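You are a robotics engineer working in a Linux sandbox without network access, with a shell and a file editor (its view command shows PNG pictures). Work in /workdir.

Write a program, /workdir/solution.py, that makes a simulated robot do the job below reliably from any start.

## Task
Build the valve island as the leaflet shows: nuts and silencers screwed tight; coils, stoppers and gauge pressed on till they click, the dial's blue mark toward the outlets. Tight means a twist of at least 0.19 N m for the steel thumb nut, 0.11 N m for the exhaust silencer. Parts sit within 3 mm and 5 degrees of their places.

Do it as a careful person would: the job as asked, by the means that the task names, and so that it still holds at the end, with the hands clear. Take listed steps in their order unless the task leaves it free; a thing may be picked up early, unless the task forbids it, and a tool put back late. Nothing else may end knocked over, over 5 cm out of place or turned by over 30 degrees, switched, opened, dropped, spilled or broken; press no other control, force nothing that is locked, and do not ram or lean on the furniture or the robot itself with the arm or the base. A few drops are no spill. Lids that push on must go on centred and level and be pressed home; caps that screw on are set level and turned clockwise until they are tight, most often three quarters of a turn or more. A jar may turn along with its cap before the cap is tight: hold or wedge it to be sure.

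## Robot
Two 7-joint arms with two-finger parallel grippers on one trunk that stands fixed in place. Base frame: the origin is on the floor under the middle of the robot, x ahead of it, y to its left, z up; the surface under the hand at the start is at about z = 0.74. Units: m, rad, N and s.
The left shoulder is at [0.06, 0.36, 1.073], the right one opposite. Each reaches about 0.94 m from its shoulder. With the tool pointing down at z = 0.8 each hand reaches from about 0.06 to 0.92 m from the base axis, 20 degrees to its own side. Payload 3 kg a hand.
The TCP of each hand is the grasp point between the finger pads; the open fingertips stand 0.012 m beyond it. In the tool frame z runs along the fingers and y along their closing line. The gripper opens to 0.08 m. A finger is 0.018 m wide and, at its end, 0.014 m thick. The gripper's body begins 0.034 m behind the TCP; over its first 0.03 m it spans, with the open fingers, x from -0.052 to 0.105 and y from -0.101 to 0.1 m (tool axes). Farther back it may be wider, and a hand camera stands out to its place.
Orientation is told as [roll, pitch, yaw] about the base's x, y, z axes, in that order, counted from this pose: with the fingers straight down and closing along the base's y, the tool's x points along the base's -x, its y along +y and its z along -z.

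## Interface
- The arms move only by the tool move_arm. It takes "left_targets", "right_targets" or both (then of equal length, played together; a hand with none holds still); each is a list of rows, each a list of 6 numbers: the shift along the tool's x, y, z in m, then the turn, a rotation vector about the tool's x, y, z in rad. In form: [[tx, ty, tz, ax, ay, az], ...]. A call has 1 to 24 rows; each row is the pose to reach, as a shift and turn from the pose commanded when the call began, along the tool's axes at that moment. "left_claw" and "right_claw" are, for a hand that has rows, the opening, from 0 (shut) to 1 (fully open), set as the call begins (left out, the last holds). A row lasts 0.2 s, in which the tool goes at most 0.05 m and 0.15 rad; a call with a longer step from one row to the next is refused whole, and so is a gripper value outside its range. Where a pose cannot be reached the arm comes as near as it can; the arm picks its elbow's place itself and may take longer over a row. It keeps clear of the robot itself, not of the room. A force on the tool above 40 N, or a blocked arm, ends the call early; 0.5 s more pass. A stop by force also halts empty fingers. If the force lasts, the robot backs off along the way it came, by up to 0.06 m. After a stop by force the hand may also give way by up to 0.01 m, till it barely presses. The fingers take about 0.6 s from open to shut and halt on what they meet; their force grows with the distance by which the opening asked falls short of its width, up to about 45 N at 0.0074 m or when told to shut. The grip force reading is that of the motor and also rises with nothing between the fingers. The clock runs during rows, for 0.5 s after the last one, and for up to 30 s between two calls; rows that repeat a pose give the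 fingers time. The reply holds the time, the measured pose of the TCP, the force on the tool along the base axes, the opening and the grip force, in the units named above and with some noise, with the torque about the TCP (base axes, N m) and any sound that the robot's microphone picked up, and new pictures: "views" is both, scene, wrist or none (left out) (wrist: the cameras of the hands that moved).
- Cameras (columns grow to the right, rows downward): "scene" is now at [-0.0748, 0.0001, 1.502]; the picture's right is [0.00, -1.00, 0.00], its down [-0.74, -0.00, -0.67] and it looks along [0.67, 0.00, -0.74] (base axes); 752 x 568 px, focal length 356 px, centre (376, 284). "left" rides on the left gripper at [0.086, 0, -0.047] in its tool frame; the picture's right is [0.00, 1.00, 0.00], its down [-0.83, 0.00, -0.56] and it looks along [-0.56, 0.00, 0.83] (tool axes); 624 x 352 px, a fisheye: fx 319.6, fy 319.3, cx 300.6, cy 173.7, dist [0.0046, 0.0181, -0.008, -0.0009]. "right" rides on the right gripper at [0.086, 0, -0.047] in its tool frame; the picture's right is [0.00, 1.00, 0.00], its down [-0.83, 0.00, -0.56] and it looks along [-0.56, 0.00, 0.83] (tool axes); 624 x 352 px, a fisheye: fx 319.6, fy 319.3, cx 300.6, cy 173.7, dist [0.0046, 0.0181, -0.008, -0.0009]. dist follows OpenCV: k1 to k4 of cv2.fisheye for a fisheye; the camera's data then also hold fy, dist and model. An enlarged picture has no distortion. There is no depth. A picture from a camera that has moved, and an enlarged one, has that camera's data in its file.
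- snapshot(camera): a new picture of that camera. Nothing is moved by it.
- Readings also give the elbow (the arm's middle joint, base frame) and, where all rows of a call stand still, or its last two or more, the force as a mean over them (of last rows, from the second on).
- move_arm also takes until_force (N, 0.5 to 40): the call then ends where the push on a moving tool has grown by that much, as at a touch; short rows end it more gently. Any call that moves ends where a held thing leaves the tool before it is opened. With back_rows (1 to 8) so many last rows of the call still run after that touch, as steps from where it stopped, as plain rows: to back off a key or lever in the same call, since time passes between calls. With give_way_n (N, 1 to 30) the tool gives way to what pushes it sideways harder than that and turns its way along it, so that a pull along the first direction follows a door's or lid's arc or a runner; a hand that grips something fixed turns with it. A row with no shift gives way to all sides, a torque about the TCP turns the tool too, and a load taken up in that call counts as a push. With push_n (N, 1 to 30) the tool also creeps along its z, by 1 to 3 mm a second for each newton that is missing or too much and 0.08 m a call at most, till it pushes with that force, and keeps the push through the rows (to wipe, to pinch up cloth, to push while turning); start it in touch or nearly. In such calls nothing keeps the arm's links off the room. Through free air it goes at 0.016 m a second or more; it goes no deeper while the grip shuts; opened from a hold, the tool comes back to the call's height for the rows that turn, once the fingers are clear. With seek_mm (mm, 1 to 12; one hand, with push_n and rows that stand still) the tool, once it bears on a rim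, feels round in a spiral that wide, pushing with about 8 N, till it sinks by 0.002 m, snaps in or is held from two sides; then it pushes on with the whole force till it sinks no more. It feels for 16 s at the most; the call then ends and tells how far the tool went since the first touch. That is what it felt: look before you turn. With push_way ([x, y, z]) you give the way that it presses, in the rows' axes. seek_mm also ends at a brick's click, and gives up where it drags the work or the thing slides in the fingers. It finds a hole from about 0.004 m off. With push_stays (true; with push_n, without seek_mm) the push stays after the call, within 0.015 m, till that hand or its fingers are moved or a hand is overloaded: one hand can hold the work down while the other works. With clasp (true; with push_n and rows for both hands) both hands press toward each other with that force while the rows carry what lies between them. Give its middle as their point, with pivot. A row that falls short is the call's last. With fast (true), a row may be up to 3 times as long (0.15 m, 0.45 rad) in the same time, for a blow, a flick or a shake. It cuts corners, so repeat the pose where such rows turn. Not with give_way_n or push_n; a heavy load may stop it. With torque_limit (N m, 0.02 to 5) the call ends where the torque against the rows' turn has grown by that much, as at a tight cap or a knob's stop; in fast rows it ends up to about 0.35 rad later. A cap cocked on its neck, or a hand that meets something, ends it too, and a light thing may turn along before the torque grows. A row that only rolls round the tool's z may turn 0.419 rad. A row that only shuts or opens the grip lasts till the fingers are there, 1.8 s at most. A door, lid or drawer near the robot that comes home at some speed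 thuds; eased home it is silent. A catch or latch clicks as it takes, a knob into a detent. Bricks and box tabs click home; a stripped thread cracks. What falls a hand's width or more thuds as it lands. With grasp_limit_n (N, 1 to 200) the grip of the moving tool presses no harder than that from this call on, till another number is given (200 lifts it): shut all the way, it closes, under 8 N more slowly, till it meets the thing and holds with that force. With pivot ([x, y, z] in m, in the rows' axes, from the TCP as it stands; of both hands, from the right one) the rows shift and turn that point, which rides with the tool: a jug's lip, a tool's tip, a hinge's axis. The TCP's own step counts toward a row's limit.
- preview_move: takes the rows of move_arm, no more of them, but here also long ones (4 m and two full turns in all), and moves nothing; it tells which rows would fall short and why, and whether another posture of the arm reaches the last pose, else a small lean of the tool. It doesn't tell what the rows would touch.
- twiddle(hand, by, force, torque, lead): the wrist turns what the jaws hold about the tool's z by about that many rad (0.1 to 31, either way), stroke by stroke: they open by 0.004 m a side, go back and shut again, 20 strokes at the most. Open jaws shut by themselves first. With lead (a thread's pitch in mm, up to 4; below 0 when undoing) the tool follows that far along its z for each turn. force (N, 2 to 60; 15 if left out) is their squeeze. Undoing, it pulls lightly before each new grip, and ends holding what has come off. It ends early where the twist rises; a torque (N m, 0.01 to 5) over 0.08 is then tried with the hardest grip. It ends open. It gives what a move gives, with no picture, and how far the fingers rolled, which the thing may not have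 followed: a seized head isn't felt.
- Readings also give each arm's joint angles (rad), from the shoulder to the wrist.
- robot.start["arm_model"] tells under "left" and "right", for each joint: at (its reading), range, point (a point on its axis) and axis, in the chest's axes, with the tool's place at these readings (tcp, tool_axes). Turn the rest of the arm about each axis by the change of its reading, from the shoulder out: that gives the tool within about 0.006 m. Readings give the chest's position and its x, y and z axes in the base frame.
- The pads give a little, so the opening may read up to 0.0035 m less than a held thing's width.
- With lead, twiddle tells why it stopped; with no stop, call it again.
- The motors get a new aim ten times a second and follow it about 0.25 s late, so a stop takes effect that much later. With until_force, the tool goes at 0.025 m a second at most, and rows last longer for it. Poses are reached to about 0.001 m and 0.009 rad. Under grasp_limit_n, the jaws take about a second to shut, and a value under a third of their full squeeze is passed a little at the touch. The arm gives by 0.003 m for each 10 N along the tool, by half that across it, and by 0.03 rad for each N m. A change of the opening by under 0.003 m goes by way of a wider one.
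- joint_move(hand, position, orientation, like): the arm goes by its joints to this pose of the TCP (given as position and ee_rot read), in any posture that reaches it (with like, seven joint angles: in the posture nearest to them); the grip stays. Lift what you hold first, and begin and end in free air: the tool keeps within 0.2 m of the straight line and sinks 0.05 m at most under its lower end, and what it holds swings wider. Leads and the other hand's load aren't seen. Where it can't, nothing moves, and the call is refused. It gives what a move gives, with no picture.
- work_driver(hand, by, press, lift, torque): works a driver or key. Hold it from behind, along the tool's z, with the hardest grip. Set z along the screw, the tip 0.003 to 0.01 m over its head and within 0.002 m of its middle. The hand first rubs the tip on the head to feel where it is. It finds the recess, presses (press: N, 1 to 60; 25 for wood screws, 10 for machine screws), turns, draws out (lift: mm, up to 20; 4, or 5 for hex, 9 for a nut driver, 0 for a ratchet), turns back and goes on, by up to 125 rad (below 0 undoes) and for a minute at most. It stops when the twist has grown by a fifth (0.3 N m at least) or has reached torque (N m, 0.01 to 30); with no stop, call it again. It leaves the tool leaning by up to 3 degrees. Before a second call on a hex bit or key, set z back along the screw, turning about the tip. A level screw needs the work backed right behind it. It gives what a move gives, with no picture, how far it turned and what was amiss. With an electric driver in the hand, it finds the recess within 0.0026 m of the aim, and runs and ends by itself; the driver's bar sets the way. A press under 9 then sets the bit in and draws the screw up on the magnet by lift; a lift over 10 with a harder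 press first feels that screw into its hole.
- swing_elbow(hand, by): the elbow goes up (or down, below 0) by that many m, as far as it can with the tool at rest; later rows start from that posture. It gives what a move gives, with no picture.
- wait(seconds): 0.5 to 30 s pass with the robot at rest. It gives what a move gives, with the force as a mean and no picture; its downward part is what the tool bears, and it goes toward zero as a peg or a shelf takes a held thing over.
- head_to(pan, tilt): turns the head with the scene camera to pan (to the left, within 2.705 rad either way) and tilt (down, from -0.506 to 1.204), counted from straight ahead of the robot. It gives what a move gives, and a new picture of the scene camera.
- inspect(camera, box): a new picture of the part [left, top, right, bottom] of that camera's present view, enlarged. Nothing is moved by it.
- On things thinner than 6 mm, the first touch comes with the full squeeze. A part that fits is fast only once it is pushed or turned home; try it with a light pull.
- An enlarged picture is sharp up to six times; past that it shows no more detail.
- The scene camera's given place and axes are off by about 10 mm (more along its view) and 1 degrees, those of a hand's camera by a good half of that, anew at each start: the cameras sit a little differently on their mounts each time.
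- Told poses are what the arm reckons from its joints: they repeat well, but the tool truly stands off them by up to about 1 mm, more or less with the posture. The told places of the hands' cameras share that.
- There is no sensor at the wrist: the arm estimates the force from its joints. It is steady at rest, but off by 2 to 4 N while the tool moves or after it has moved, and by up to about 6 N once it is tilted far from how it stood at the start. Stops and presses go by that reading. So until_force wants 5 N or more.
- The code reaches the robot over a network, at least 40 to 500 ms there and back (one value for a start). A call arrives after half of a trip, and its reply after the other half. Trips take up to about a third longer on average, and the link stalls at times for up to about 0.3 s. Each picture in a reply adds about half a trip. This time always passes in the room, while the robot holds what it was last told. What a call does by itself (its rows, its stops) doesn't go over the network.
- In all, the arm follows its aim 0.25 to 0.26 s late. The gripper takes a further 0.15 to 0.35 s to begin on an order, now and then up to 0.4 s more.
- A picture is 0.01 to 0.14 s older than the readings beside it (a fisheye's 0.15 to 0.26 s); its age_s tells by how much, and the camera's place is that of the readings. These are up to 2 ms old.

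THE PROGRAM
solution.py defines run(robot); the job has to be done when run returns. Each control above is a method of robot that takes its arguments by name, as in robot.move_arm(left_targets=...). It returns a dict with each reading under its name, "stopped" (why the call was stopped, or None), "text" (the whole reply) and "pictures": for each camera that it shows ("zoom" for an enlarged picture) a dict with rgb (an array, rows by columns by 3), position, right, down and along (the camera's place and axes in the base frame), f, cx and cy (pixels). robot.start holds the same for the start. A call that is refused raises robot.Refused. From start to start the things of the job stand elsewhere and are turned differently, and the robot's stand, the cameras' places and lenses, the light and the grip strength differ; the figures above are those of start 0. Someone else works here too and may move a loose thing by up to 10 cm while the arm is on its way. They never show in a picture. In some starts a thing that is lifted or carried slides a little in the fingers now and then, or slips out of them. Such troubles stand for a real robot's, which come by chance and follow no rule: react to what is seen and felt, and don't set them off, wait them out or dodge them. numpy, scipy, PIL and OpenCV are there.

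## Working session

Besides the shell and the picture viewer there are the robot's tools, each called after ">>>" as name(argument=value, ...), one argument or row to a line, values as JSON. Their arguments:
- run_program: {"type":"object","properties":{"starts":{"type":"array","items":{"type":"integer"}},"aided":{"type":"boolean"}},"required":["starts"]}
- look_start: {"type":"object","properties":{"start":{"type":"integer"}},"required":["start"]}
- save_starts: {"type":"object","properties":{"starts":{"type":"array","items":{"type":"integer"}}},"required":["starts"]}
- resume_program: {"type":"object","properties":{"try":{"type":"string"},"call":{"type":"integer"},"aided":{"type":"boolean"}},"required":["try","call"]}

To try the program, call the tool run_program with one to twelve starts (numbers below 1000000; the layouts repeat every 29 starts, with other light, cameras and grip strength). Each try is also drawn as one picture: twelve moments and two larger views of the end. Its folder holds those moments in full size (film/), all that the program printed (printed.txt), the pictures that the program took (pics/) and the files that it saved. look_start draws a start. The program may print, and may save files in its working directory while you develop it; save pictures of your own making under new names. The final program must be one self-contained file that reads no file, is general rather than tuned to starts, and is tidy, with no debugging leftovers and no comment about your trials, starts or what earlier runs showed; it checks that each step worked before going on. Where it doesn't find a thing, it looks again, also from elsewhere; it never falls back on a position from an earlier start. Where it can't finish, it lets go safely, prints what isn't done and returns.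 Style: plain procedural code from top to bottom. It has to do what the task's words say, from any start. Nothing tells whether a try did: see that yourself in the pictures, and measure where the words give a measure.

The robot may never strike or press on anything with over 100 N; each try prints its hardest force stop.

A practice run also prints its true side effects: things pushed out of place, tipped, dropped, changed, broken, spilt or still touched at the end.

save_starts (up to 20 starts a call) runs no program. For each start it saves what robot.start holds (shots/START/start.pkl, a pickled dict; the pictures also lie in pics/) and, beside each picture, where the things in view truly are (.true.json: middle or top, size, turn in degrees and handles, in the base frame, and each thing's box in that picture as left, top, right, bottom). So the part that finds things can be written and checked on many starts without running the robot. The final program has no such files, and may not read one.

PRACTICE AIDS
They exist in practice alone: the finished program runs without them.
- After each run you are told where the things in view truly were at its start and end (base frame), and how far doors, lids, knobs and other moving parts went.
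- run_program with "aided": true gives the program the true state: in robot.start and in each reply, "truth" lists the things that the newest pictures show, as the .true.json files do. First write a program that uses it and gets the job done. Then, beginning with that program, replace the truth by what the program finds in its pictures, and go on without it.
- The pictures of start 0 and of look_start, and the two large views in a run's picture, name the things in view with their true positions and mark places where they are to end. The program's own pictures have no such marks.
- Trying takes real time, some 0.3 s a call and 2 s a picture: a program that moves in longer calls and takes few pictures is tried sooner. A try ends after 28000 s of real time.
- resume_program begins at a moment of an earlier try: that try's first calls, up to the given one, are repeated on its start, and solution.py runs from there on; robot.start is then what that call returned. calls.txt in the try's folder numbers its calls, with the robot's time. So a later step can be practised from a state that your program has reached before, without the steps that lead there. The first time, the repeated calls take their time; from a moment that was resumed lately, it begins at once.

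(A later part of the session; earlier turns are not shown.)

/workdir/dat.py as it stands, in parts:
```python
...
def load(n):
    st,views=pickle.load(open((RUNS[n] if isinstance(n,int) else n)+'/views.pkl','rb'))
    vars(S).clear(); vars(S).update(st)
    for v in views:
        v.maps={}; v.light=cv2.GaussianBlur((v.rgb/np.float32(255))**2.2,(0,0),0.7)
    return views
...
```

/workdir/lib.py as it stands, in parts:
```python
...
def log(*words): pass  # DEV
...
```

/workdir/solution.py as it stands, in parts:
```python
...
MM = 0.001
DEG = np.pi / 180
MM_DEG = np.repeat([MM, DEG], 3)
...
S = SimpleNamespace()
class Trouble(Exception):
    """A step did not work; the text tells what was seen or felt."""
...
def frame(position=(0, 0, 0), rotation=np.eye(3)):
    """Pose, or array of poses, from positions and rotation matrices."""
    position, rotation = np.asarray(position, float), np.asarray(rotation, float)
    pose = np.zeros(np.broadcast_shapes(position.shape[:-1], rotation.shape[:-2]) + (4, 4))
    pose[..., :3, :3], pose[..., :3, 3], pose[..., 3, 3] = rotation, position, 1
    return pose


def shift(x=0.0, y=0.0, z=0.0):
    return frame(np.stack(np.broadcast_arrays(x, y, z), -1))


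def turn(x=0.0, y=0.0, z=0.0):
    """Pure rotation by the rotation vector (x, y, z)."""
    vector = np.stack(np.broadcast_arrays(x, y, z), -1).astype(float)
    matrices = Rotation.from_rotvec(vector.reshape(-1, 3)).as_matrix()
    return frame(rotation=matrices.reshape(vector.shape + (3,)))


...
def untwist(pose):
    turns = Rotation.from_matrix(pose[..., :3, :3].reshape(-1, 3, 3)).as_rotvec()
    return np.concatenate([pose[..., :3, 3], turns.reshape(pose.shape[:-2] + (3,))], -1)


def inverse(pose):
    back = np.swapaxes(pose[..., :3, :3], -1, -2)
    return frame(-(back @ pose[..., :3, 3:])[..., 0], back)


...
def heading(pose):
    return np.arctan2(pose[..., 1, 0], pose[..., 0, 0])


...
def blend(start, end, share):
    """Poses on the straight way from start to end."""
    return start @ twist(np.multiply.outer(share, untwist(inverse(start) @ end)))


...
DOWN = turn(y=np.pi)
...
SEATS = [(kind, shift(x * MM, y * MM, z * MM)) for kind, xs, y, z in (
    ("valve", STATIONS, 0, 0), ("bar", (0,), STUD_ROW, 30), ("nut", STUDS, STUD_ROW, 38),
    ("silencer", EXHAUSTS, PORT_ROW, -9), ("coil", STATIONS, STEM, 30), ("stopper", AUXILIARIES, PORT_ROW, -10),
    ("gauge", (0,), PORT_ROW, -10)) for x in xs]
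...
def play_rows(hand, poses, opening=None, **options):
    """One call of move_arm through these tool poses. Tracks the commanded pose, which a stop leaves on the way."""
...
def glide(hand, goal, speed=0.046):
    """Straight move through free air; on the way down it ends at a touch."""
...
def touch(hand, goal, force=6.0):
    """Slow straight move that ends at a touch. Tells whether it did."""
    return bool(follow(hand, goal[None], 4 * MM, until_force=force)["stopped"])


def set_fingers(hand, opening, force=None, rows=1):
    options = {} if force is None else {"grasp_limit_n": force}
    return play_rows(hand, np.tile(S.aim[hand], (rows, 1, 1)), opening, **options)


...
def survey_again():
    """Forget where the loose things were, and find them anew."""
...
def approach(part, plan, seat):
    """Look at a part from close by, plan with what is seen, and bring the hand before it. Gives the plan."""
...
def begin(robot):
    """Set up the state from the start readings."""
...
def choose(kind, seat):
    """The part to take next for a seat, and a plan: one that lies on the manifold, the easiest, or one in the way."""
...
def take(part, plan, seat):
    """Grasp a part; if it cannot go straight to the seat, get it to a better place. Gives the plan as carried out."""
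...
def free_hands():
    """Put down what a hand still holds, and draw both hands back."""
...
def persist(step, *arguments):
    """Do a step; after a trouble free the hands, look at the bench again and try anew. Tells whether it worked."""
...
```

View /workdir/v/m.png

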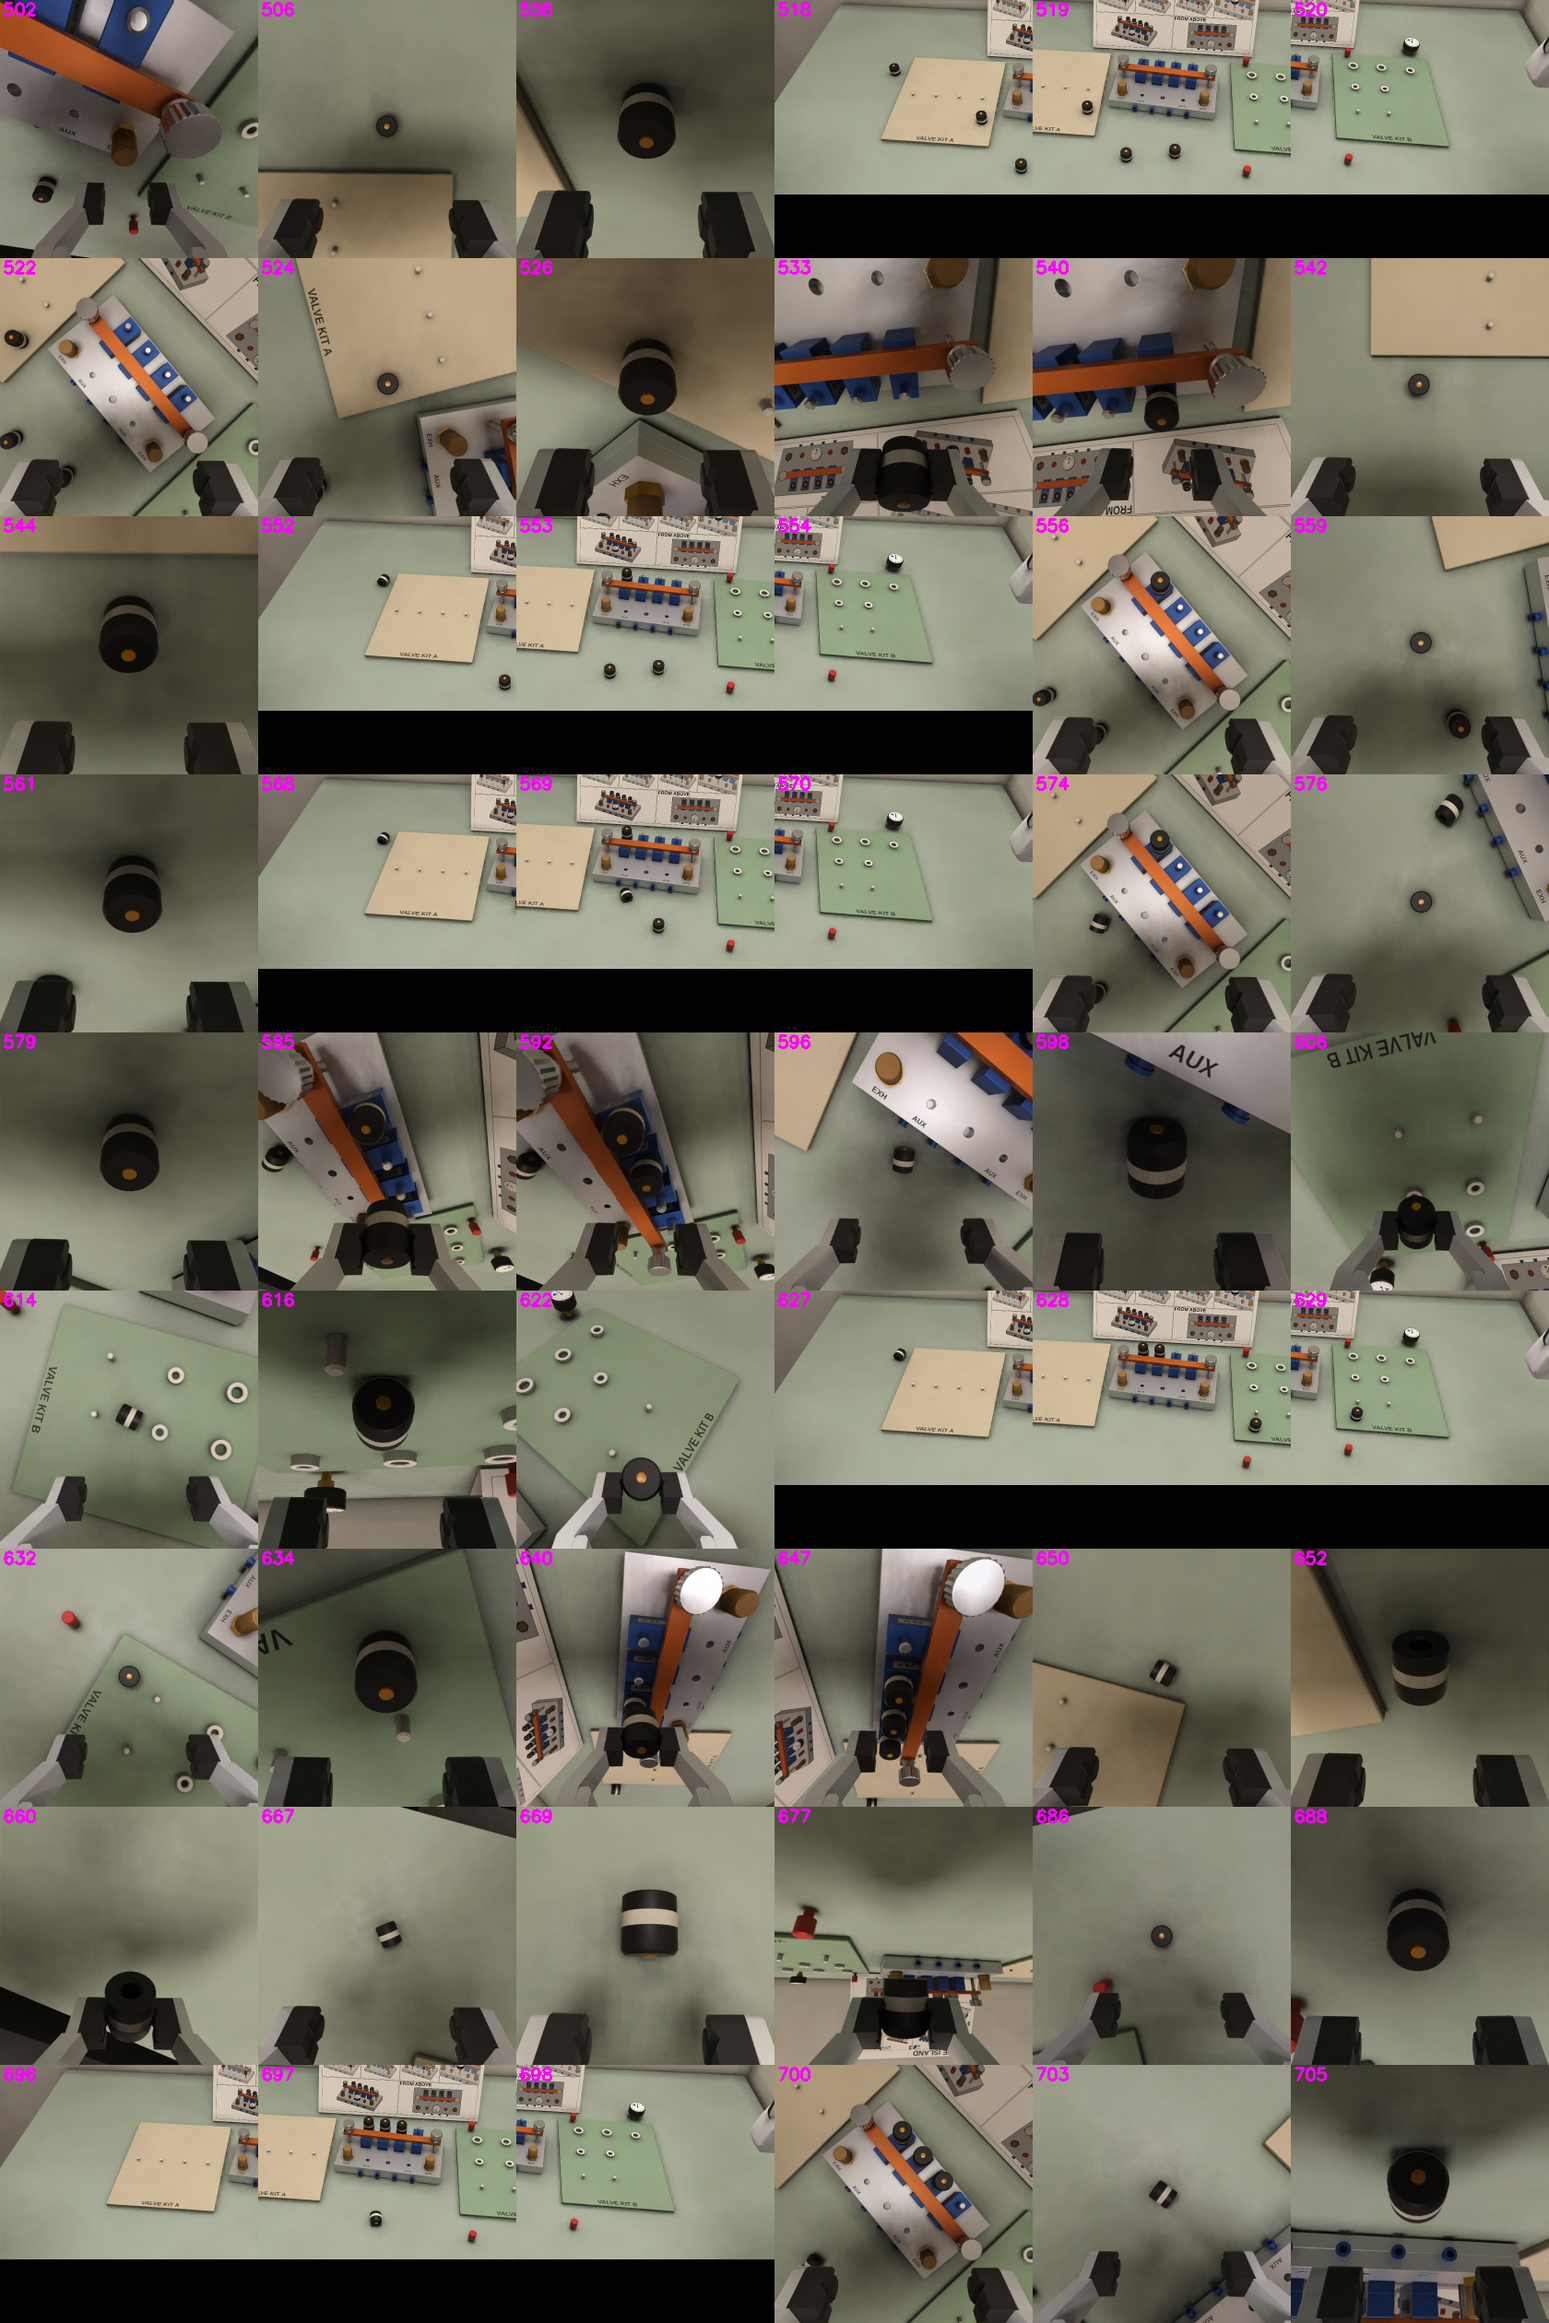

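```bash
cd /workdir; python3 - <<'E'
import glob,re,collections
for r in sorted(glob.glob('runs/01[4-8]_*')+glob.glob('runs/020_*')):
    L=open(r+'/log.txt').read()
    g=[float(x) for x in re.findall(r'\], -?[\d.]+, ([\d.]+)\)\]',L)]
    full=sorted(g)[int(len(g)*.9)] if g else 0
    w=[round(float(x)*1000,1) for x in re.findall(r'shut coil ([\d.]+)',L)]
    sl=re.findall(r'the (\w+) has left the fingers',L)
    print(r[5:],full,'coil w',w,'slips',sl,'pop',L.count('heard: pop'))
E
```

```text
014_start0 45.0 coil w [] slips [] pop 0
014_start10 44.4 coil w [23.1, 22.9, 23.1, 22.7, 22.9, 23.1] slips [] pop 0
014_start19 26.4 coil w [23.6] slips [] pop 0
014_start5 41.3 coil w [22.8, 22.8, 22.8, 23.0] slips [] pop 0
014_start8 27.4 coil w [] slips [] pop 0
015_start0 45.4 coil w [23.0, 22.7, 22.7, 22.7] slips [] pop 0
015_start12 40.3 coil w [23.0, 22.6, 22.6, 22.6, 23.0, 22.8] slips ['coil'] pop 0
015_start16 21.3 coil w [23.2, 23.5] slips [] pop 0
015_start19 26.3 coil w [23.6, 23.1, 22.8, 22.9, 23.5, 23.3] slips ['stopper'] pop 0
015_start2 36.3 coil w [23.6, 22.8, 22.8, 22.8, 23.2] slips [] pop 0
015_start6 29.3 coil w [23.4, 22.8, 22.8, 23.1] slips [] pop 0
016_start0 45.3 coil w [23.2, 23.0, 22.7, 22.7] slips [] pop 0
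016_start1 21.3 coil w [23.4, 23.0, 23.0, 23.4] slips ['valve'] pop 0
016_start10 44.2 coil w [22.7, 22.9, 22.7, 22.7, 23.1, 22.7] slips [] pop 0
016_start16 21.3 coil w [23.2, 23.8] slips [] pop 0
016_start7 43.3 coil w [] slips [] pop 0
016_start8 27.2 coil w [23.5, 22.7, 23.0, 23.2] slips [] pop 0
017_start16 21.2 coil w [23.2, 23.0, 23.5, 23.5, 23.5, 23.0] slips [] pop 0
017_start3 26.3 coil w [23.5, 23.2, 23.2, 23.0, 23.0] slips ['valve', 'silencer', 'gauge'] pop 0
017_start4 39.3 coil w [23.3, 22.8, 23.1, 22.8] slips ['nut'] pop 0
017_start5 41.2 coil w [23.0, 22.8, 23.0, 22.5] slips [] pop 1
017_start7 43.4 coil w [23.0, 23.1, 22.5, 23.0] slips ['valve', 'nut'] pop 0
017_start9 34.3 coil w [23.4, 22.7, 22.7, 23.1] slips [] pop 0
018_start11 21.3 coil w [23.0, 23.4, 23.0, 23.0, 23.0] slips ['bar', 'coil'] pop 0
018_start13 30.3 coil w [23.2, 23.2, 23.2, 22.9] slips [] pop 0
018_start14 30.3 coil w [23.0, 23.0, 22.7, 23.0, 22.7, 23.0, 23.0] slips ['valve', 'valve', 'coil', 'stopper', 'gauge'] pop 0
018_start15 45.3 coil w [22.9, 22.7, 22.7, 22.7] slips ['stopper'] pop 1
018_start17 29.3 coil w [23.0, 23.2, 23.0, 22.5, 22.7, 23.0] slips [] pop 0
018_start18 27.3 coil w [23.1, 23.0, 23.1, 23.1, 23.0, 22.7, 22.6, 23.0, 22.7, 22.9, 23.1] slips ['coil', 'coil'] pop 0
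020_start31 24.3 coil w [23.2, 22.9, 23.2, 23.2] slips [] pop 0
020_start41 26.3 coil w [23.0, 22.9, 22.7, 22.9, 23.4] slips [] pop 0
020_start42 40.2 coil w [23.0, 23.1, 22.9, 22.7] slips [] pop 1
020_start43 24.3 coil w [23.0, 22.7, 23.0, 23.4] slips ['valve'] pop 0
020_start44 35.3 coil w [22.9, 22.9, 23.1, 22.7] slips ['valve', 'stopper'] pop 1
020_start47 28.3 coil w [23.2, 23.0, 22.8, 23.0, 22.6] slips [] pop 0
```

```bash
cd /workdir; ls -l --time-style=+%H:%M runs/021_start25/printed.txt runs/021_start20/printed.txt runs/021_start20/solution.py | awk '{print $6,$7}'; cat dev/exp4.py | head -20; cat build.py; grep -n "def listen" -A12 src/*.py
cat > dev/exp5.py <<'E'
# ======== experiment: how often does a coil cling to a pad, and what frees it
def _cycle(hand, pose, force, press, scrape=False, gripped=False):
    if not gripped:
        play_rows(hand, np.array([pose @ shift(z=-0.025)] * 2 + [pose @ shift(z=-0.012), pose, pose]) if abs(heading(inverse(S.aim[hand]) @ pose)) < 0.4 else
                  np.concatenate([blend(S.aim[hand], pose @ shift(z=-0.025), np.arange(1, 4) / 3), [pose @ shift(z=-0.012), pose, pose]]), 0.034)
        set_fingers(hand, 0, force=force)
    w = S.width[hand]
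    if w < 0.02 or w > 0.026: raise Trouble(f'width {w}')
    if press or gripped: touch(hand, pose @ shift(z=0.006), 8)
    if scrape:
        set_fingers(hand, w + 0.007, rows=3); t = touch(hand, shift(z=-0.004) @ S.aim[hand], 20); log('EXP scrape', t, untwist(inverse(pose) @ S.tool[hand])[:3] / MM)
    a = S.aim[hand]
    play_rows(hand, np.array([a] * 4 + [pose @ shift(z=-0.012), pose @ shift(z=-0.028), pose @ shift(z=-0.028)]), w + 0.007)
    set_fingers(hand, w - 0.006, rows=2)
    return w, S.width[hand] > w - 0.003
def _exp(robot):
    begin(robot)
    persist(survey_bench)
    seat = [s for k, s in SEATS if k == 'coil'][1]
    rng = np.random.default_rng(int(_time.time() * 1000) % 100000); n = 0
    while _time.time() - _D.t0 < 1500:
        try:
            part, plan = choose('coil', seat)
            plan = approach(part, plan, seat); hand = plan.hand
            if plan.seat is None: take(part, plan, seat); continue
            log('EXP plan', untwist(DOWN @ plan.grip) / MM_DEG)
            centre = frame(part.pose[:3, 3]) @ turn(z=heading(part.pose @ plan.grip @ DOWN))
            glide(hand, centre @ shift(z=0.054) @ DOWN)
            yaw = 0
            while _time.time() - _D.t0 < 1500:
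                yaw = np.clip(yaw + rng.uniform(-0.38, 0.38), -0.6, 0.6); h = rng.choice([21.8, 24, 26.2, 26.2]); press = rng.random() < 0.4; n += 1
                pose = centre @ shift(z=h * MM) @ turn(z=yaw) @ DOWN @ shift(x=rng.normal(0, 0.0006))
                w, stuck = _cycle(hand, pose, 200, press)
                log('CYC', n, round(yaw / DEG, 1), h, press, round(w * 1000, 1), stuck)
                if stuck:
                    for scrape in (False, False, True, True, True, True):
                        set_fingers(hand, 0, force=200); w, stuck = _cycle(hand, pose, 200, True, scrape, True)
                        log('EXP again scrape', scrape, 'stuck', stuck)
                        if not stuck: break
                    for force in (20, 20, 200, 200):
                        if stuck: break
                        w, stuck = _cycle(hand, pose, force, press); log('EXP same pose', force, round(w * 1000, 1), stuck)
                    while stuck:
                        set_fingers(hand, 0, force=20); w, stuck = _cycle(hand, pose, 20, True, True, True); log('EXP scrape20 stuck', stuck)
        except (Trouble, S.robot.Refused) as t:
            log('TROUBLE', t)
            try: free_hands(); survey_again()
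            except Trouble as t: log('TROUBLE2', t)
    log('EXP cycles', n)
_run = _exp
E
python3 build.py hooks exp5; python3 -c "import ast;ast.parse(open('solution.py').read())"
```

```text
22:00 runs/021_start20/printed.txt
21:27 runs/021_start20/solution.py
22:17 runs/021_start25/printed.txt
_FORCED = (42, 44)
exec(open('/workdir/dev/exp3.py').read().split('def _run(')[0].replace('S.heard.clear()', 'pass').replace('list(S.heard)', 'S.latched < 7').replace('S.heard', 'S.latched'))
_ME = int(_os.getcwd().split('start')[-1])
if _ME in _FORCED:
    def _once(f):
        n = [0]
        def g(*a):
            n[0] += 1
            return f(*a) if n[0] > 1 else False
        return g
    find_bench, find_manifold = _once(find_bench), _once(find_manifold)
    _job = _run
    def _run(robot):
        _job(robot)
        _say('done')
        _side(nearest_hand(S.manifold.pose[:3, 3]), occupant(SEATS[13][1]), (5, 7, 10))
        follow_manifold(); _say('pushed'); persist(secure_clips); _say('secured')
        S.latched -= 1; persist(secure_clips); _say('all pressed'); persist(free_hands)
import sys,glob
txt='\n\n'.join(open(f).read().rstrip('\n')+'\n' for f in sorted(glob.glob('/workdir/src/*.py')))
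open('/workdir/lib.py','w').write(txt)
if len(sys.argv)==1: txt=''.join(l for l in txt.splitlines(True) if '# DEV' not in l)
for f in sys.argv[1:]: txt+='\n\n'+open('/workdir/dev/'+f+'.py').read()
open('/workdir/solution.py','w').write(txt)
compile(txt,'solution.py','exec')
src/c_vision.py:3:def listen(reply):
src/c_vision.py-4-    """Count the clips that are latched: one snaps as it takes, and pops as it comes loose."""
src/c_vision.py-5-    for line in reply["text"].splitlines():
src/c_vision.py-6-        if line.startswith("heard"):
src/c_vision.py-7-            S.latched += line.count("snap") + line.count("click") - line.count("pop")
src/c_vision.py-8-    return reply
src/c_vision.py-9-
src/c_vision.py-10-
src/c_vision.py-11-def as_view(camera, picture):
src/c_vision.py-12-    """A picture with its camera's told pose, and the hands as they stood."""
src/c_vision.py-13-    pose = frame(picture["position"], np.c_[picture["right"], picture["down"], picture["along"]])
src/c_vision.py-14-    pose[:3, :3] = Rotation.from_matrix(pose[:3, :3]).as_matrix()
src/c_vision.py-15-    return SimpleNamespace(camera=camera, rgb=picture["rgb"], told=pose, f=picture["f"], maps={},
```

>>> run_program(
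  starts=[25,0,10,15,7,5],
  aided=true,
)

```text
start 25: the program ran to its end; ended at 606 s after 181 calls; force stops 0; side effects: none; picture: runs/022_start25/film.png
truly, at the start (base frame, m): valve manifold middle [0.751, -0.029, 0.778], turned -89.0 degrees; solenoid valve middle [0.524, 0.258, 0.77], turned 110.0 degrees; solenoid valve middle [0.83, 0.301, 0.768], turned 66.0 degrees; solenoid valve middle [0.643, 0.367, 0.771], turned -174.0 degrees; solenoid valve middle [0.627, -0.084, 0.763], turned 9.0 degrees; clamp bar middle [0.482, 0.016, 0.744], turned -94.0 degrees; valve coil middle [0.843, 0.42, 0.752], turned -138.0 degrees; valve coil middle [0.755, 0.39, 0.76], turned 26.0 degrees; valve coil middle [0.642, 0.129, 0.752], turned -158.0 degrees; valve coil middle [0.603, -0.021, 0.752], turned 162.0 degrees; steel thumb nut middle [0.918, -0.23, 0.752], turned -16.0 degrees; exhaust silencer middle [0.743, -0.306, 0.768], turned -104.0 degrees; blanking stopper middle [0.515, -0.252, 0.753], turned -18.0 degrees; steel thumb nut middle [0.564, -0.312, 0.76], turned 52.0 degrees; exhaust silencer middle [0.546, -0.13, 0.76], turned 174.0 degrees; blanking stopper middle [0.655, -0.402, 0.761], turned -98.0 degrees
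truly, at the end (base frame, m): valve manifold middle [0.751, -0.029, 0.778], turned -89.0 degrees; solenoid valve middle [0.524, 0.258, 0.77], turned 110.0 degrees; solenoid valve middle [0.83, 0.301, 0.768], turned 66.0 degrees; solenoid valve middle [0.643, 0.367, 0.771], turned -174.0 degrees; solenoid valve middle [0.627, -0.084, 0.763], turned 9.0 degrees; clamp bar middle [0.482, 0.016, 0.744], turned -94.0 degrees; valve coil middle [0.843, 0.42, 0.752], turned -138.0 degrees; valve coil middle [0.755, 0.39, 0.76], turned 26.0 degrees; valve coil middle [0.642, 0.129, 0.752], turned -158.0 degrees; valve coil middle [0.544, -0.046, 0.752], turned 164.0 degrees; steel thumb nut middle [0.918, -0.23, 0.752], turned -16.0 degrees; exhaust silencer middle [0.743, -0.306, 0.768], turned -104.0 degrees; blanking stopper middle [0.515, -0.252, 0.753], turned -18.0 degrees; steel thumb nut middle [0.564, -0.312, 0.76], turned 52.0 degrees; exhaust silencer middle [0.546, -0.13, 0.76], turned 174.0 degrees; blanking stopper middle [0.655, -0.402, 0.761], turned -98.0 degrees

start 0: the program ran to its end; ended at 626 s after 180 calls; force stops 0; side effects: none; picture: runs/022_start0/film.png
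truly, at the start (base frame, m): valve manifold middle [0.694, 0.027, 0.778], turned -91.0 degrees; solenoid valve middle [0.62, 0.306, 0.771], turned -1.0 degrees; solenoid valve middle [0.54, 0.329, 0.771], turned -11.0 degrees; solenoid valve middle [0.62, 0.362, 0.771], turned -85.0 degrees; solenoid valve middle [0.695, 0.24, 0.771], turned -173.0 degrees; clamp bar middle [0.477, 0.042, 0.744], turned 117.0 degrees; valve coil middle [0.754, 0.201, 0.752], turned 121.0 degrees; valve coil middle [0.743, 0.546, 0.752], turned 166.0 degrees; valve coil middle [0.699, 0.435, 0.76], turned -98.0 degrees; valve coil middle [0.627, 0.45, 0.76], turned 40.0 degrees; steel thumb nut middle [0.676, -0.134, 0.76], turned -58.0 degrees; exhaust silencer middle [0.801, 0.178, 0.76], turned 7.0 degrees; blanking stopper middle [0.658, -0.21, 0.761], turned 6.0 degrees; steel thumb nut middle [0.679, -0.311, 0.76], turned -171.0 degrees; exhaust silencer middle [0.705, -0.416, 0.76], turned 15.0 degrees; blanking stopper middle [0.591, -0.013, 0.753], turned 7.0 degrees
truly, at the end (base frame, m): valve manifold middle [0.694, 0.027, 0.778], turned -91.0 degrees; solenoid valve middle [0.62, 0.306, 0.771], turned -1.0 degrees; solenoid valve middle [0.54, 0.329, 0.771], turned -11.0 degrees; solenoid valve middle [0.62, 0.362, 0.771], turned -85.0 degrees; solenoid valve middle [0.695, 0.24, 0.771], turned -173.0 degrees; clamp bar middle [0.477, 0.042, 0.744], turned 117.0 degrees; valve coil middle [0.754, 0.201, 0.752], turned 121.0 degrees; valve coil middle [0.744, 0.546, 0.752], turned 166.0 degrees; valve coil middle [0.699, 0.435, 0.76], turned -98.0 degrees; valve coil middle [0.626, 0.45, 0.76], turned 40.0 degrees; steel thumb nut middle [0.676, -0.134, 0.76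], turned -58.0 degrees; exhaust silencer middle [0.801, 0.178, 0.76], turned 7.0 degrees; blanking stopper middle [0.658, -0.21, 0.761], turned 6.0 degrees; steel thumb nut middle [0.679, -0.311, 0.76], turned -171.0 degrees; exhaust silencer middle [0.705, -0.416, 0.76], turned 15.0 degrees; blanking stopper middle [0.591, -0.013, 0.753], turned 7.0 degrees

start 10: the program ran to its end; ended at 630 s after 165 calls; force stops 0; side effects: none; picture: runs/022_start10/film.png
truly, at the start (base frame, m): valve manifold middle [0.747, -0.071, 0.778], turned -90.0 degrees; solenoid valve middle [0.921, 0.204, 0.763], turned -102.0 degrees; solenoid valve middle [0.83, 0.272, 0.771], turned 102.0 degrees; solenoid valve middle [0.519, 0.158, 0.763], turned -35.0 degrees; solenoid valve middle [0.73, 0.085, 0.752], turned -74.0 degrees; clamp bar middle [0.642, 0.235, 0.752], turned -90.0 degrees; valve coil middle [0.79, 0.37, 0.756], turned 122.0 degrees; valve coil middle [0.6, 0.331, 0.76], turned -138.0 degrees; valve coil middle [0.667, 0.398, 0.752], turned 8.0 degrees; valve coil middle [0.854, 0.062, 0.752], turned 143.0 degrees; steel thumb nut middle [0.8, -0.514, 0.752], turned 160.0 degrees; exhaust silencer middle [0.667, -0.404, 0.768], turned 18.0 degrees; blanking stopper middle [0.541, -0.17, 0.753], turned 169.0 degrees; steel thumb nut middle [0.826, -0.245, 0.76], turned -112.0 degrees; exhaust silencer middle [0.825, -0.296, 0.768], turned -117.0 degrees; blanking stopper middle [0.684, -0.222, 0.761], turned -23.0 degrees
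truly, at the end (base frame, m): valve manifold middle [0.747, -0.071, 0.778], turned -90.0 degrees; solenoid valve middle [0.921, 0.204, 0.763], turned -102.0 degrees; solenoid valve middle [0.83, 0.272, 0.771], turned 102.0 degrees; solenoid valve middle [0.519, 0.158, 0.763], turned -35.0 degrees; solenoid valve middle [0.73, 0.085, 0.752], turned -74.0 degrees; clamp bar middle [0.642, 0.235, 0.752], turned -90.0 degrees; valve coil middle [0.789, 0.37, 0.756], turned 122.0 degrees; valve coil middle [0.6, 0.331, 0.76], turned -138.0 degrees; valve coil middle [0.667, 0.398, 0.752], turned 8.0 degrees; valve coil middle [0.854, 0.062, 0.752], turned 143.0 degrees; steel thumb nut middle [0.8, -0.514, 0.752], turned 160.0 degrees; exhaust silencer middle [0.667, -0.404, 0.768], turned 18.0 degrees; blanking stopper middle [0.541, -0.17, 0.753], turned 169.0 degrees; steel thumb nut middle [0.826, -0.245, 0.76], turned -112.0 degrees; exhaust silencer middle [0.825, -0.296, 0.768], turned -117.0 degrees; blanking stopper middle [0.684, -0.222, 0.761], turned -23.0 degrees

start 15: the program ran to its end; ended at 663 s after 205 calls; force stops 0; side effects: none; picture: runs/022_start15/film.png
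truly, at the start (base frame, m): valve manifold middle [0.478, -0.025, 0.778], turned 176.0 degrees; solenoid valve middle [0.787, 0.427, 0.768], turned 37.0 degrees; solenoid valve middle [0.874, 0.313, 0.763], turned -30.0 degrees; solenoid valve middle [0.699, -0.066, 0.763], turned 53.0 degrees; solenoid valve middle [0.601, 0.215, 0.771], turned -70.0 degrees; clamp bar middle [0.54, 0.329, 0.752], turned 30.0 degrees; valve coil middle [0.533, 0.179, 0.76], turned -104.0 degrees; valve coil middle [0.66, 0.106, 0.752], turned -23.0 degrees; valve coil middle [0.651, 0.013, 0.752], turned 169.0 degrees; valve coil middle [0.553, 0.104, 0.752], turned -130.0 degrees; steel thumb nut middle [0.674, -0.143, 0.752], turned 95.0 degrees; exhaust silencer middle [0.738, -0.139, 0.76], turned 128.0 degrees; blanking stopper middle [0.737, 0.093, 0.753], turned -146.0 degrees; steel thumb nut middle [0.845, -0.299, 0.752], turned -102.0 degrees; exhaust silencer middle [0.611, -0.408, 0.768], turned 68.0 degrees; blanking stopper middle [0.791, -0.079, 0.753], turned -98.0 degrees
truly, at the end (base frame, m): valve manifold middle [0.478, -0.025, 0.778], turned 176.0 degrees; solenoid valve middle [0.787, 0.427, 0.768], turned 37.0 degrees; solenoid valve middle [0.874, 0.313, 0.763], turned -30.0 degrees; solenoid valve middle [0.699, -0.066, 0.763], turned 53.0 degrees; solenoid valve middle [0.601, 0.215, 0.771], turned -70.0 degrees; clamp bar middle [0.54, 0.329, 0.752], turned 30.0 degrees; valve coil middle [0.533, 0.179, 0.76], turned -104.0 degrees; valve coil middle [0.66, 0.106, 0.752], turned -23.0 degrees; valve coil middle [0.652, 0.012, 0.752], turned 169.0 degrees; valve coil middle [0.553, 0.104, 0.752], turned -130.0 degrees; steel thumb nut middle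 [0.674, -0.143, 0.752], turned 95.0 degrees; exhaust silencer middle [0.738, -0.139, 0.76], turned 128.0 degrees; blanking stopper middle [0.737, 0.093, 0.753], turned -146.0 degrees; steel thumb nut middle [0.845, -0.299, 0.752], turned -102.0 degrees; exhaust silencer middle [0.611, -0.408, 0.768], turned 68.0 degrees; blanking stopper middle [0.791, -0.079, 0.753], turned -98.0 degrees

start 7: the program ran to its end; ended at 675 s after 212 calls; force stops 0; side effects: none; picture: runs/022_start7/film.png
truly, at the start (base frame, m): valve manifold middle [0.47, -0.092, 0.778], turned -4.0 degrees; solenoid valve middle [0.625, 0.258, 0.771], turned -28.0 degrees; solenoid valve middle [0.829, 0.22, 0.768], turned 140.0 degrees; solenoid valve middle [0.728, 0.287, 0.771], turned -59.0 degrees; solenoid valve middle [0.688, -0.065, 0.763], turned -114.0 degrees; clamp bar middle [0.873, 0.368, 0.744], turned -6.0 degrees; valve coil middle [0.553, 0.237, 0.76], turned -9.0 degrees; valve coil middle [0.788, 0.027, 0.752], turned 29.0 degrees; valve coil middle [0.534, 0.09, 0.76], turned 129.0 degrees; valve coil middle [0.487, 0.034, 0.752], turned 61.0 degrees; steel thumb nut middle [0.787, -0.132, 0.752], turned -26.0 degrees; exhaust silencer middle [0.467, -0.262, 0.751], turned 12.0 degrees; blanking stopper middle [0.773, -0.204, 0.753], turned -7.0 degrees; steel thumb nut middle [0.593, -0.439, 0.76], turned 85.0 degrees; exhaust silencer middle [0.695, -0.232, 0.76], turned -48.0 degrees; blanking stopper middle [0.723, -0.188, 0.753], turned 100.0 degrees
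truly, at the end (base frame, m): valve manifold middle [0.47, -0.092, 0.778], turned -4.0 degrees; solenoid valve middle [0.625, 0.258, 0.771], turned -28.0 degrees; solenoid valve middle [0.829, 0.22, 0.768], turned 140.0 degrees; solenoid valve middle [0.728, 0.287, 0.771], turned -59.0 degrees; solenoid valve middle [0.688, -0.065, 0.763], turned -114.0 degrees; clamp bar middle [0.873, 0.368, 0.744], turned -6.0 degrees; valve coil middle [0.553, 0.237, 0.76], turned -9.0 degrees; valve coil middle [0.788, 0.027, 0.752], turned 29.0 degrees; valve coil middle [0.534, 0.09, 0.76], turned 129.0 degrees; valve coil middle [0.487, 0.035, 0.752], turned 61.0 degrees; steel thumb nut middle [0.787, -0.132, 0.752], turned -26.0 degrees; exhaust silencer middle [0.467, -0.262, 0.751], turned 12.0 degrees; blanking stopper middle [0.773, -0.204, 0.753], turned -7.0 degrees; steel thumb nut middle [0.593, -0.439, 0.76], turned 85.0 degrees; exhaust silencer middle [0.695, -0.232, 0.76], turned -48.0 degrees; blanking stopper middle [0.723, -0.188, 0.753], turned 100.0 degrees

start 5: the program ran to its end; ended at 644 s after 223 calls; force stops 0; side effects: none; picture: runs/022_start5/film.png
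truly, at the start (base frame, m): valve manifold middle [0.468, 0.087, 0.778], turned 160.0 degrees; solenoid valve middle [0.789, 0.513, 0.763], turned -100.0 degrees; solenoid valve middle [0.561, 0.552, 0.763], turned -21.0 degrees; solenoid valve middle [0.427, 0.305, 0.763], turned -135.0 degrees; solenoid valve middle [0.788, 0.416, 0.771], turned 135.0 degrees; clamp bar middle [0.578, 0.333, 0.752], turned -106.0 degrees; valve coil middle [0.676, 0.302, 0.76], turned 19.0 degrees; valve coil middle [0.683, 0.589, 0.752], turned 36.0 degrees; valve coil middle [0.778, 0.113, 0.752], turned -120.0 degrees; valve coil middle [0.685, 0.411, 0.76], turned -61.0 degrees; steel thumb nut middle [0.767, 0.171, 0.752], turned 49.0 degrees; exhaust silencer middle [0.743, -0.15, 0.768], turned -136.0 degrees; blanking stopper middle [0.62, -0.356, 0.747], turned 173.0 degrees; steel thumb nut middle [0.77, 0.03, 0.752], turned -73.0 degrees; exhaust silencer middle [0.826, -0.219, 0.76], turned -93.0 degrees; blanking stopper middle [0.811, 0.027, 0.753], turned 76.0 degrees
truly, at the end (base frame, m): valve manifold middle [0.468, 0.087, 0.778], turned 160.0 degrees; solenoid valve middle [0.789, 0.513, 0.763], turned -100.0 degrees; solenoid valve middle [0.561, 0.552, 0.763], turned -21.0 degrees; solenoid valve middle [0.427, 0.305, 0.763], turned -135.0 degrees; solenoid valve middle [0.788, 0.416, 0.771], turned 135.0 degrees; clamp bar middle [0.578, 0.333, 0.752], turned -106.0 degrees; valve coil middle [0.676, 0.302, 0.76], turned 19.0 degrees; valve coil middle [0.682, 0.586, 0.752], turned 35.0 degrees; valve coil middle [0.778, 0.113, 0.752], turned -120.0 degrees; valve coil middle [0.685, 0.411, 0.76], turned -61.0 degrees; steel thumb nut middle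 [0.767, 0.171, 0.752], turned 49.0 degrees; exhaust silencer middle [0.743, -0.15, 0.768], turned -136.0 degrees; blanking stopper middle [0.62, -0.356, 0.747], turned 173.0 degrees; steel thumb nut middle [0.77, 0.03, 0.752], turned -73.0 degrees; exhaust silencer middle [0.826, -0.219, 0.76], turned -93.0 degrees; blanking stopper middle [0.811, 0.027, 0.753], turned 76.0 degrees
```

```bash
cd /workdir; for r in runs/022_*; do echo $r $(grep -c CYC $r/log.txt) $(grep CYC $r/log.txt | grep -c "True$") $(grep -c TROUBLE $r/log.txt); done; grep "CYC\|EXP\|TROUBLE" runs/022_start25/log.txt | cut -c1-150 | head -24
```

```text
runs/022_start0 8 0 9
runs/022_start10 2 0 10
runs/022_start15 7 0 11
runs/022_start25 10 0 9
runs/022_start5 12 0 11
runs/022_start7 7 0 12
[35 v17 117s r261 c76] EXP plan [  0.     0.   -17.8   -8.28   7.6   94.64]
[40 v17 129s r269 c76] CYC 1 -6.9 21.8 False 22.9 False
[41 v17 129s r269 c76] TROUBLE row 1 steps farther than a row can; nothing moved
[53 v22 178s r425 c129] TROUBLE the coil is not where it was a moment ago
[63 v27 229s r588 c183] EXP plan [  0.     0.   -17.8  -14.24   2.09 162.77]
[68 v27 240s r601 c183] CYC 3 2.7 26.2 False 23.1 False
[69 v27 240s r601 c183] TROUBLE row 1 steps farther than a row can; nothing moved
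[79 v32 287s r780 c242] EXP plan [   0.      0.    -17.8     8.89    7.21 -101.57]
[81 v32 291s r782 c242] TROUBLE row 1 steps farther than a row can; nothing moved
[91 v37 338s r933 c296] EXP plan [  0.     0.   -17.8  -11.65   5.   133.14]
[96 v37 349s r944 c296] CYC 6 0.1 21.8 False 22.7 False
[101 v37 358s r955 c296] CYC 7 16.7 24.0 True 22.9 False
[106 v37 366s r965 c296] CYC 8 -1.5 26.2 True 22.7 False
[110 v37 373s r975 c296] CYC 9 -6.8 26.2 False 22.7 False
[114 v37 380s r982 c296] CYC 10 -12.5 26.2 False 22.9 False
[115 v37 380s r983 c296] TROUBLE row 1 steps farther than a row can; nothing moved
[125 v42 428s r1155 c351] EXP plan [  0.     0.   -17.8  -13.91   2.51 158.97]
[127 v42 432s r1158 c351] TROUBLE row 1 steps farther than a row can; nothing moved
[137 v47 479s r1281 c388] EXP plan [  0.     0.   -17.8    1.51  -9.92  17.24]
[142 v47 489s r1294 c388] CYC 13 -8.0 21.8 False 23.1 False
[146 v47 496s r1303 c388] CYC 14 -7.6 21.8 False 23.1 False
[150 v47 504s r1313 c388] CYC 15 -4.8 26.2 False 22.9 False
[151 v47 504s r1314 c388] TROUBLE row 1 steps farther than a row can; nothing moved
[161 v52 549s r1403 c419] EXP plan [  0.     0.   -17.8   -8.06   7.73  92.07]
```

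```bash
cd /workdir; python3 - <<'E'
import json,numpy as np,pickle
for n in (547,554,562):
    j=json.load(open(f'runs/021_start25/pics/{n}_zoom.json')); print(n,j['position'],j['right'],j['along'],np.degrees(np.arctan2(j['right'][1],j['right'][0])).round(1))
import glob
s,d=pickle.load(open(sorted(glob.glob('runs/022_start25/vw/2*.pkl'))[0],'rb')); print([t for t in d['truth'] if 'coil' in str(t)][:1])
E
```

```text
547 [0.7053, 0.3222, 0.8643] [-0.8109, 0.5852, 0.0023] [0.3281, 0.4578, -0.8263] 144.2
554 [0.7909, 0.118, 0.9261] [0.9998, 0.0192, -0.0008] [0.01, -0.5593, -0.8289] 1.1
562 [0.7926, 0.1169, 0.9124] [0.9999, 0.0101, -0.0035] [0.0029, -0.5586, -0.8294] 0.6
[{'name': 'valve coil', 'centre': [0.843, 0.42, 0.752], 'size': [0.024, 0.024, 0.025], 'yaw': -138.0, 'tilt': 0, 'foot_top_z': [0.74, 0.765]}]
```

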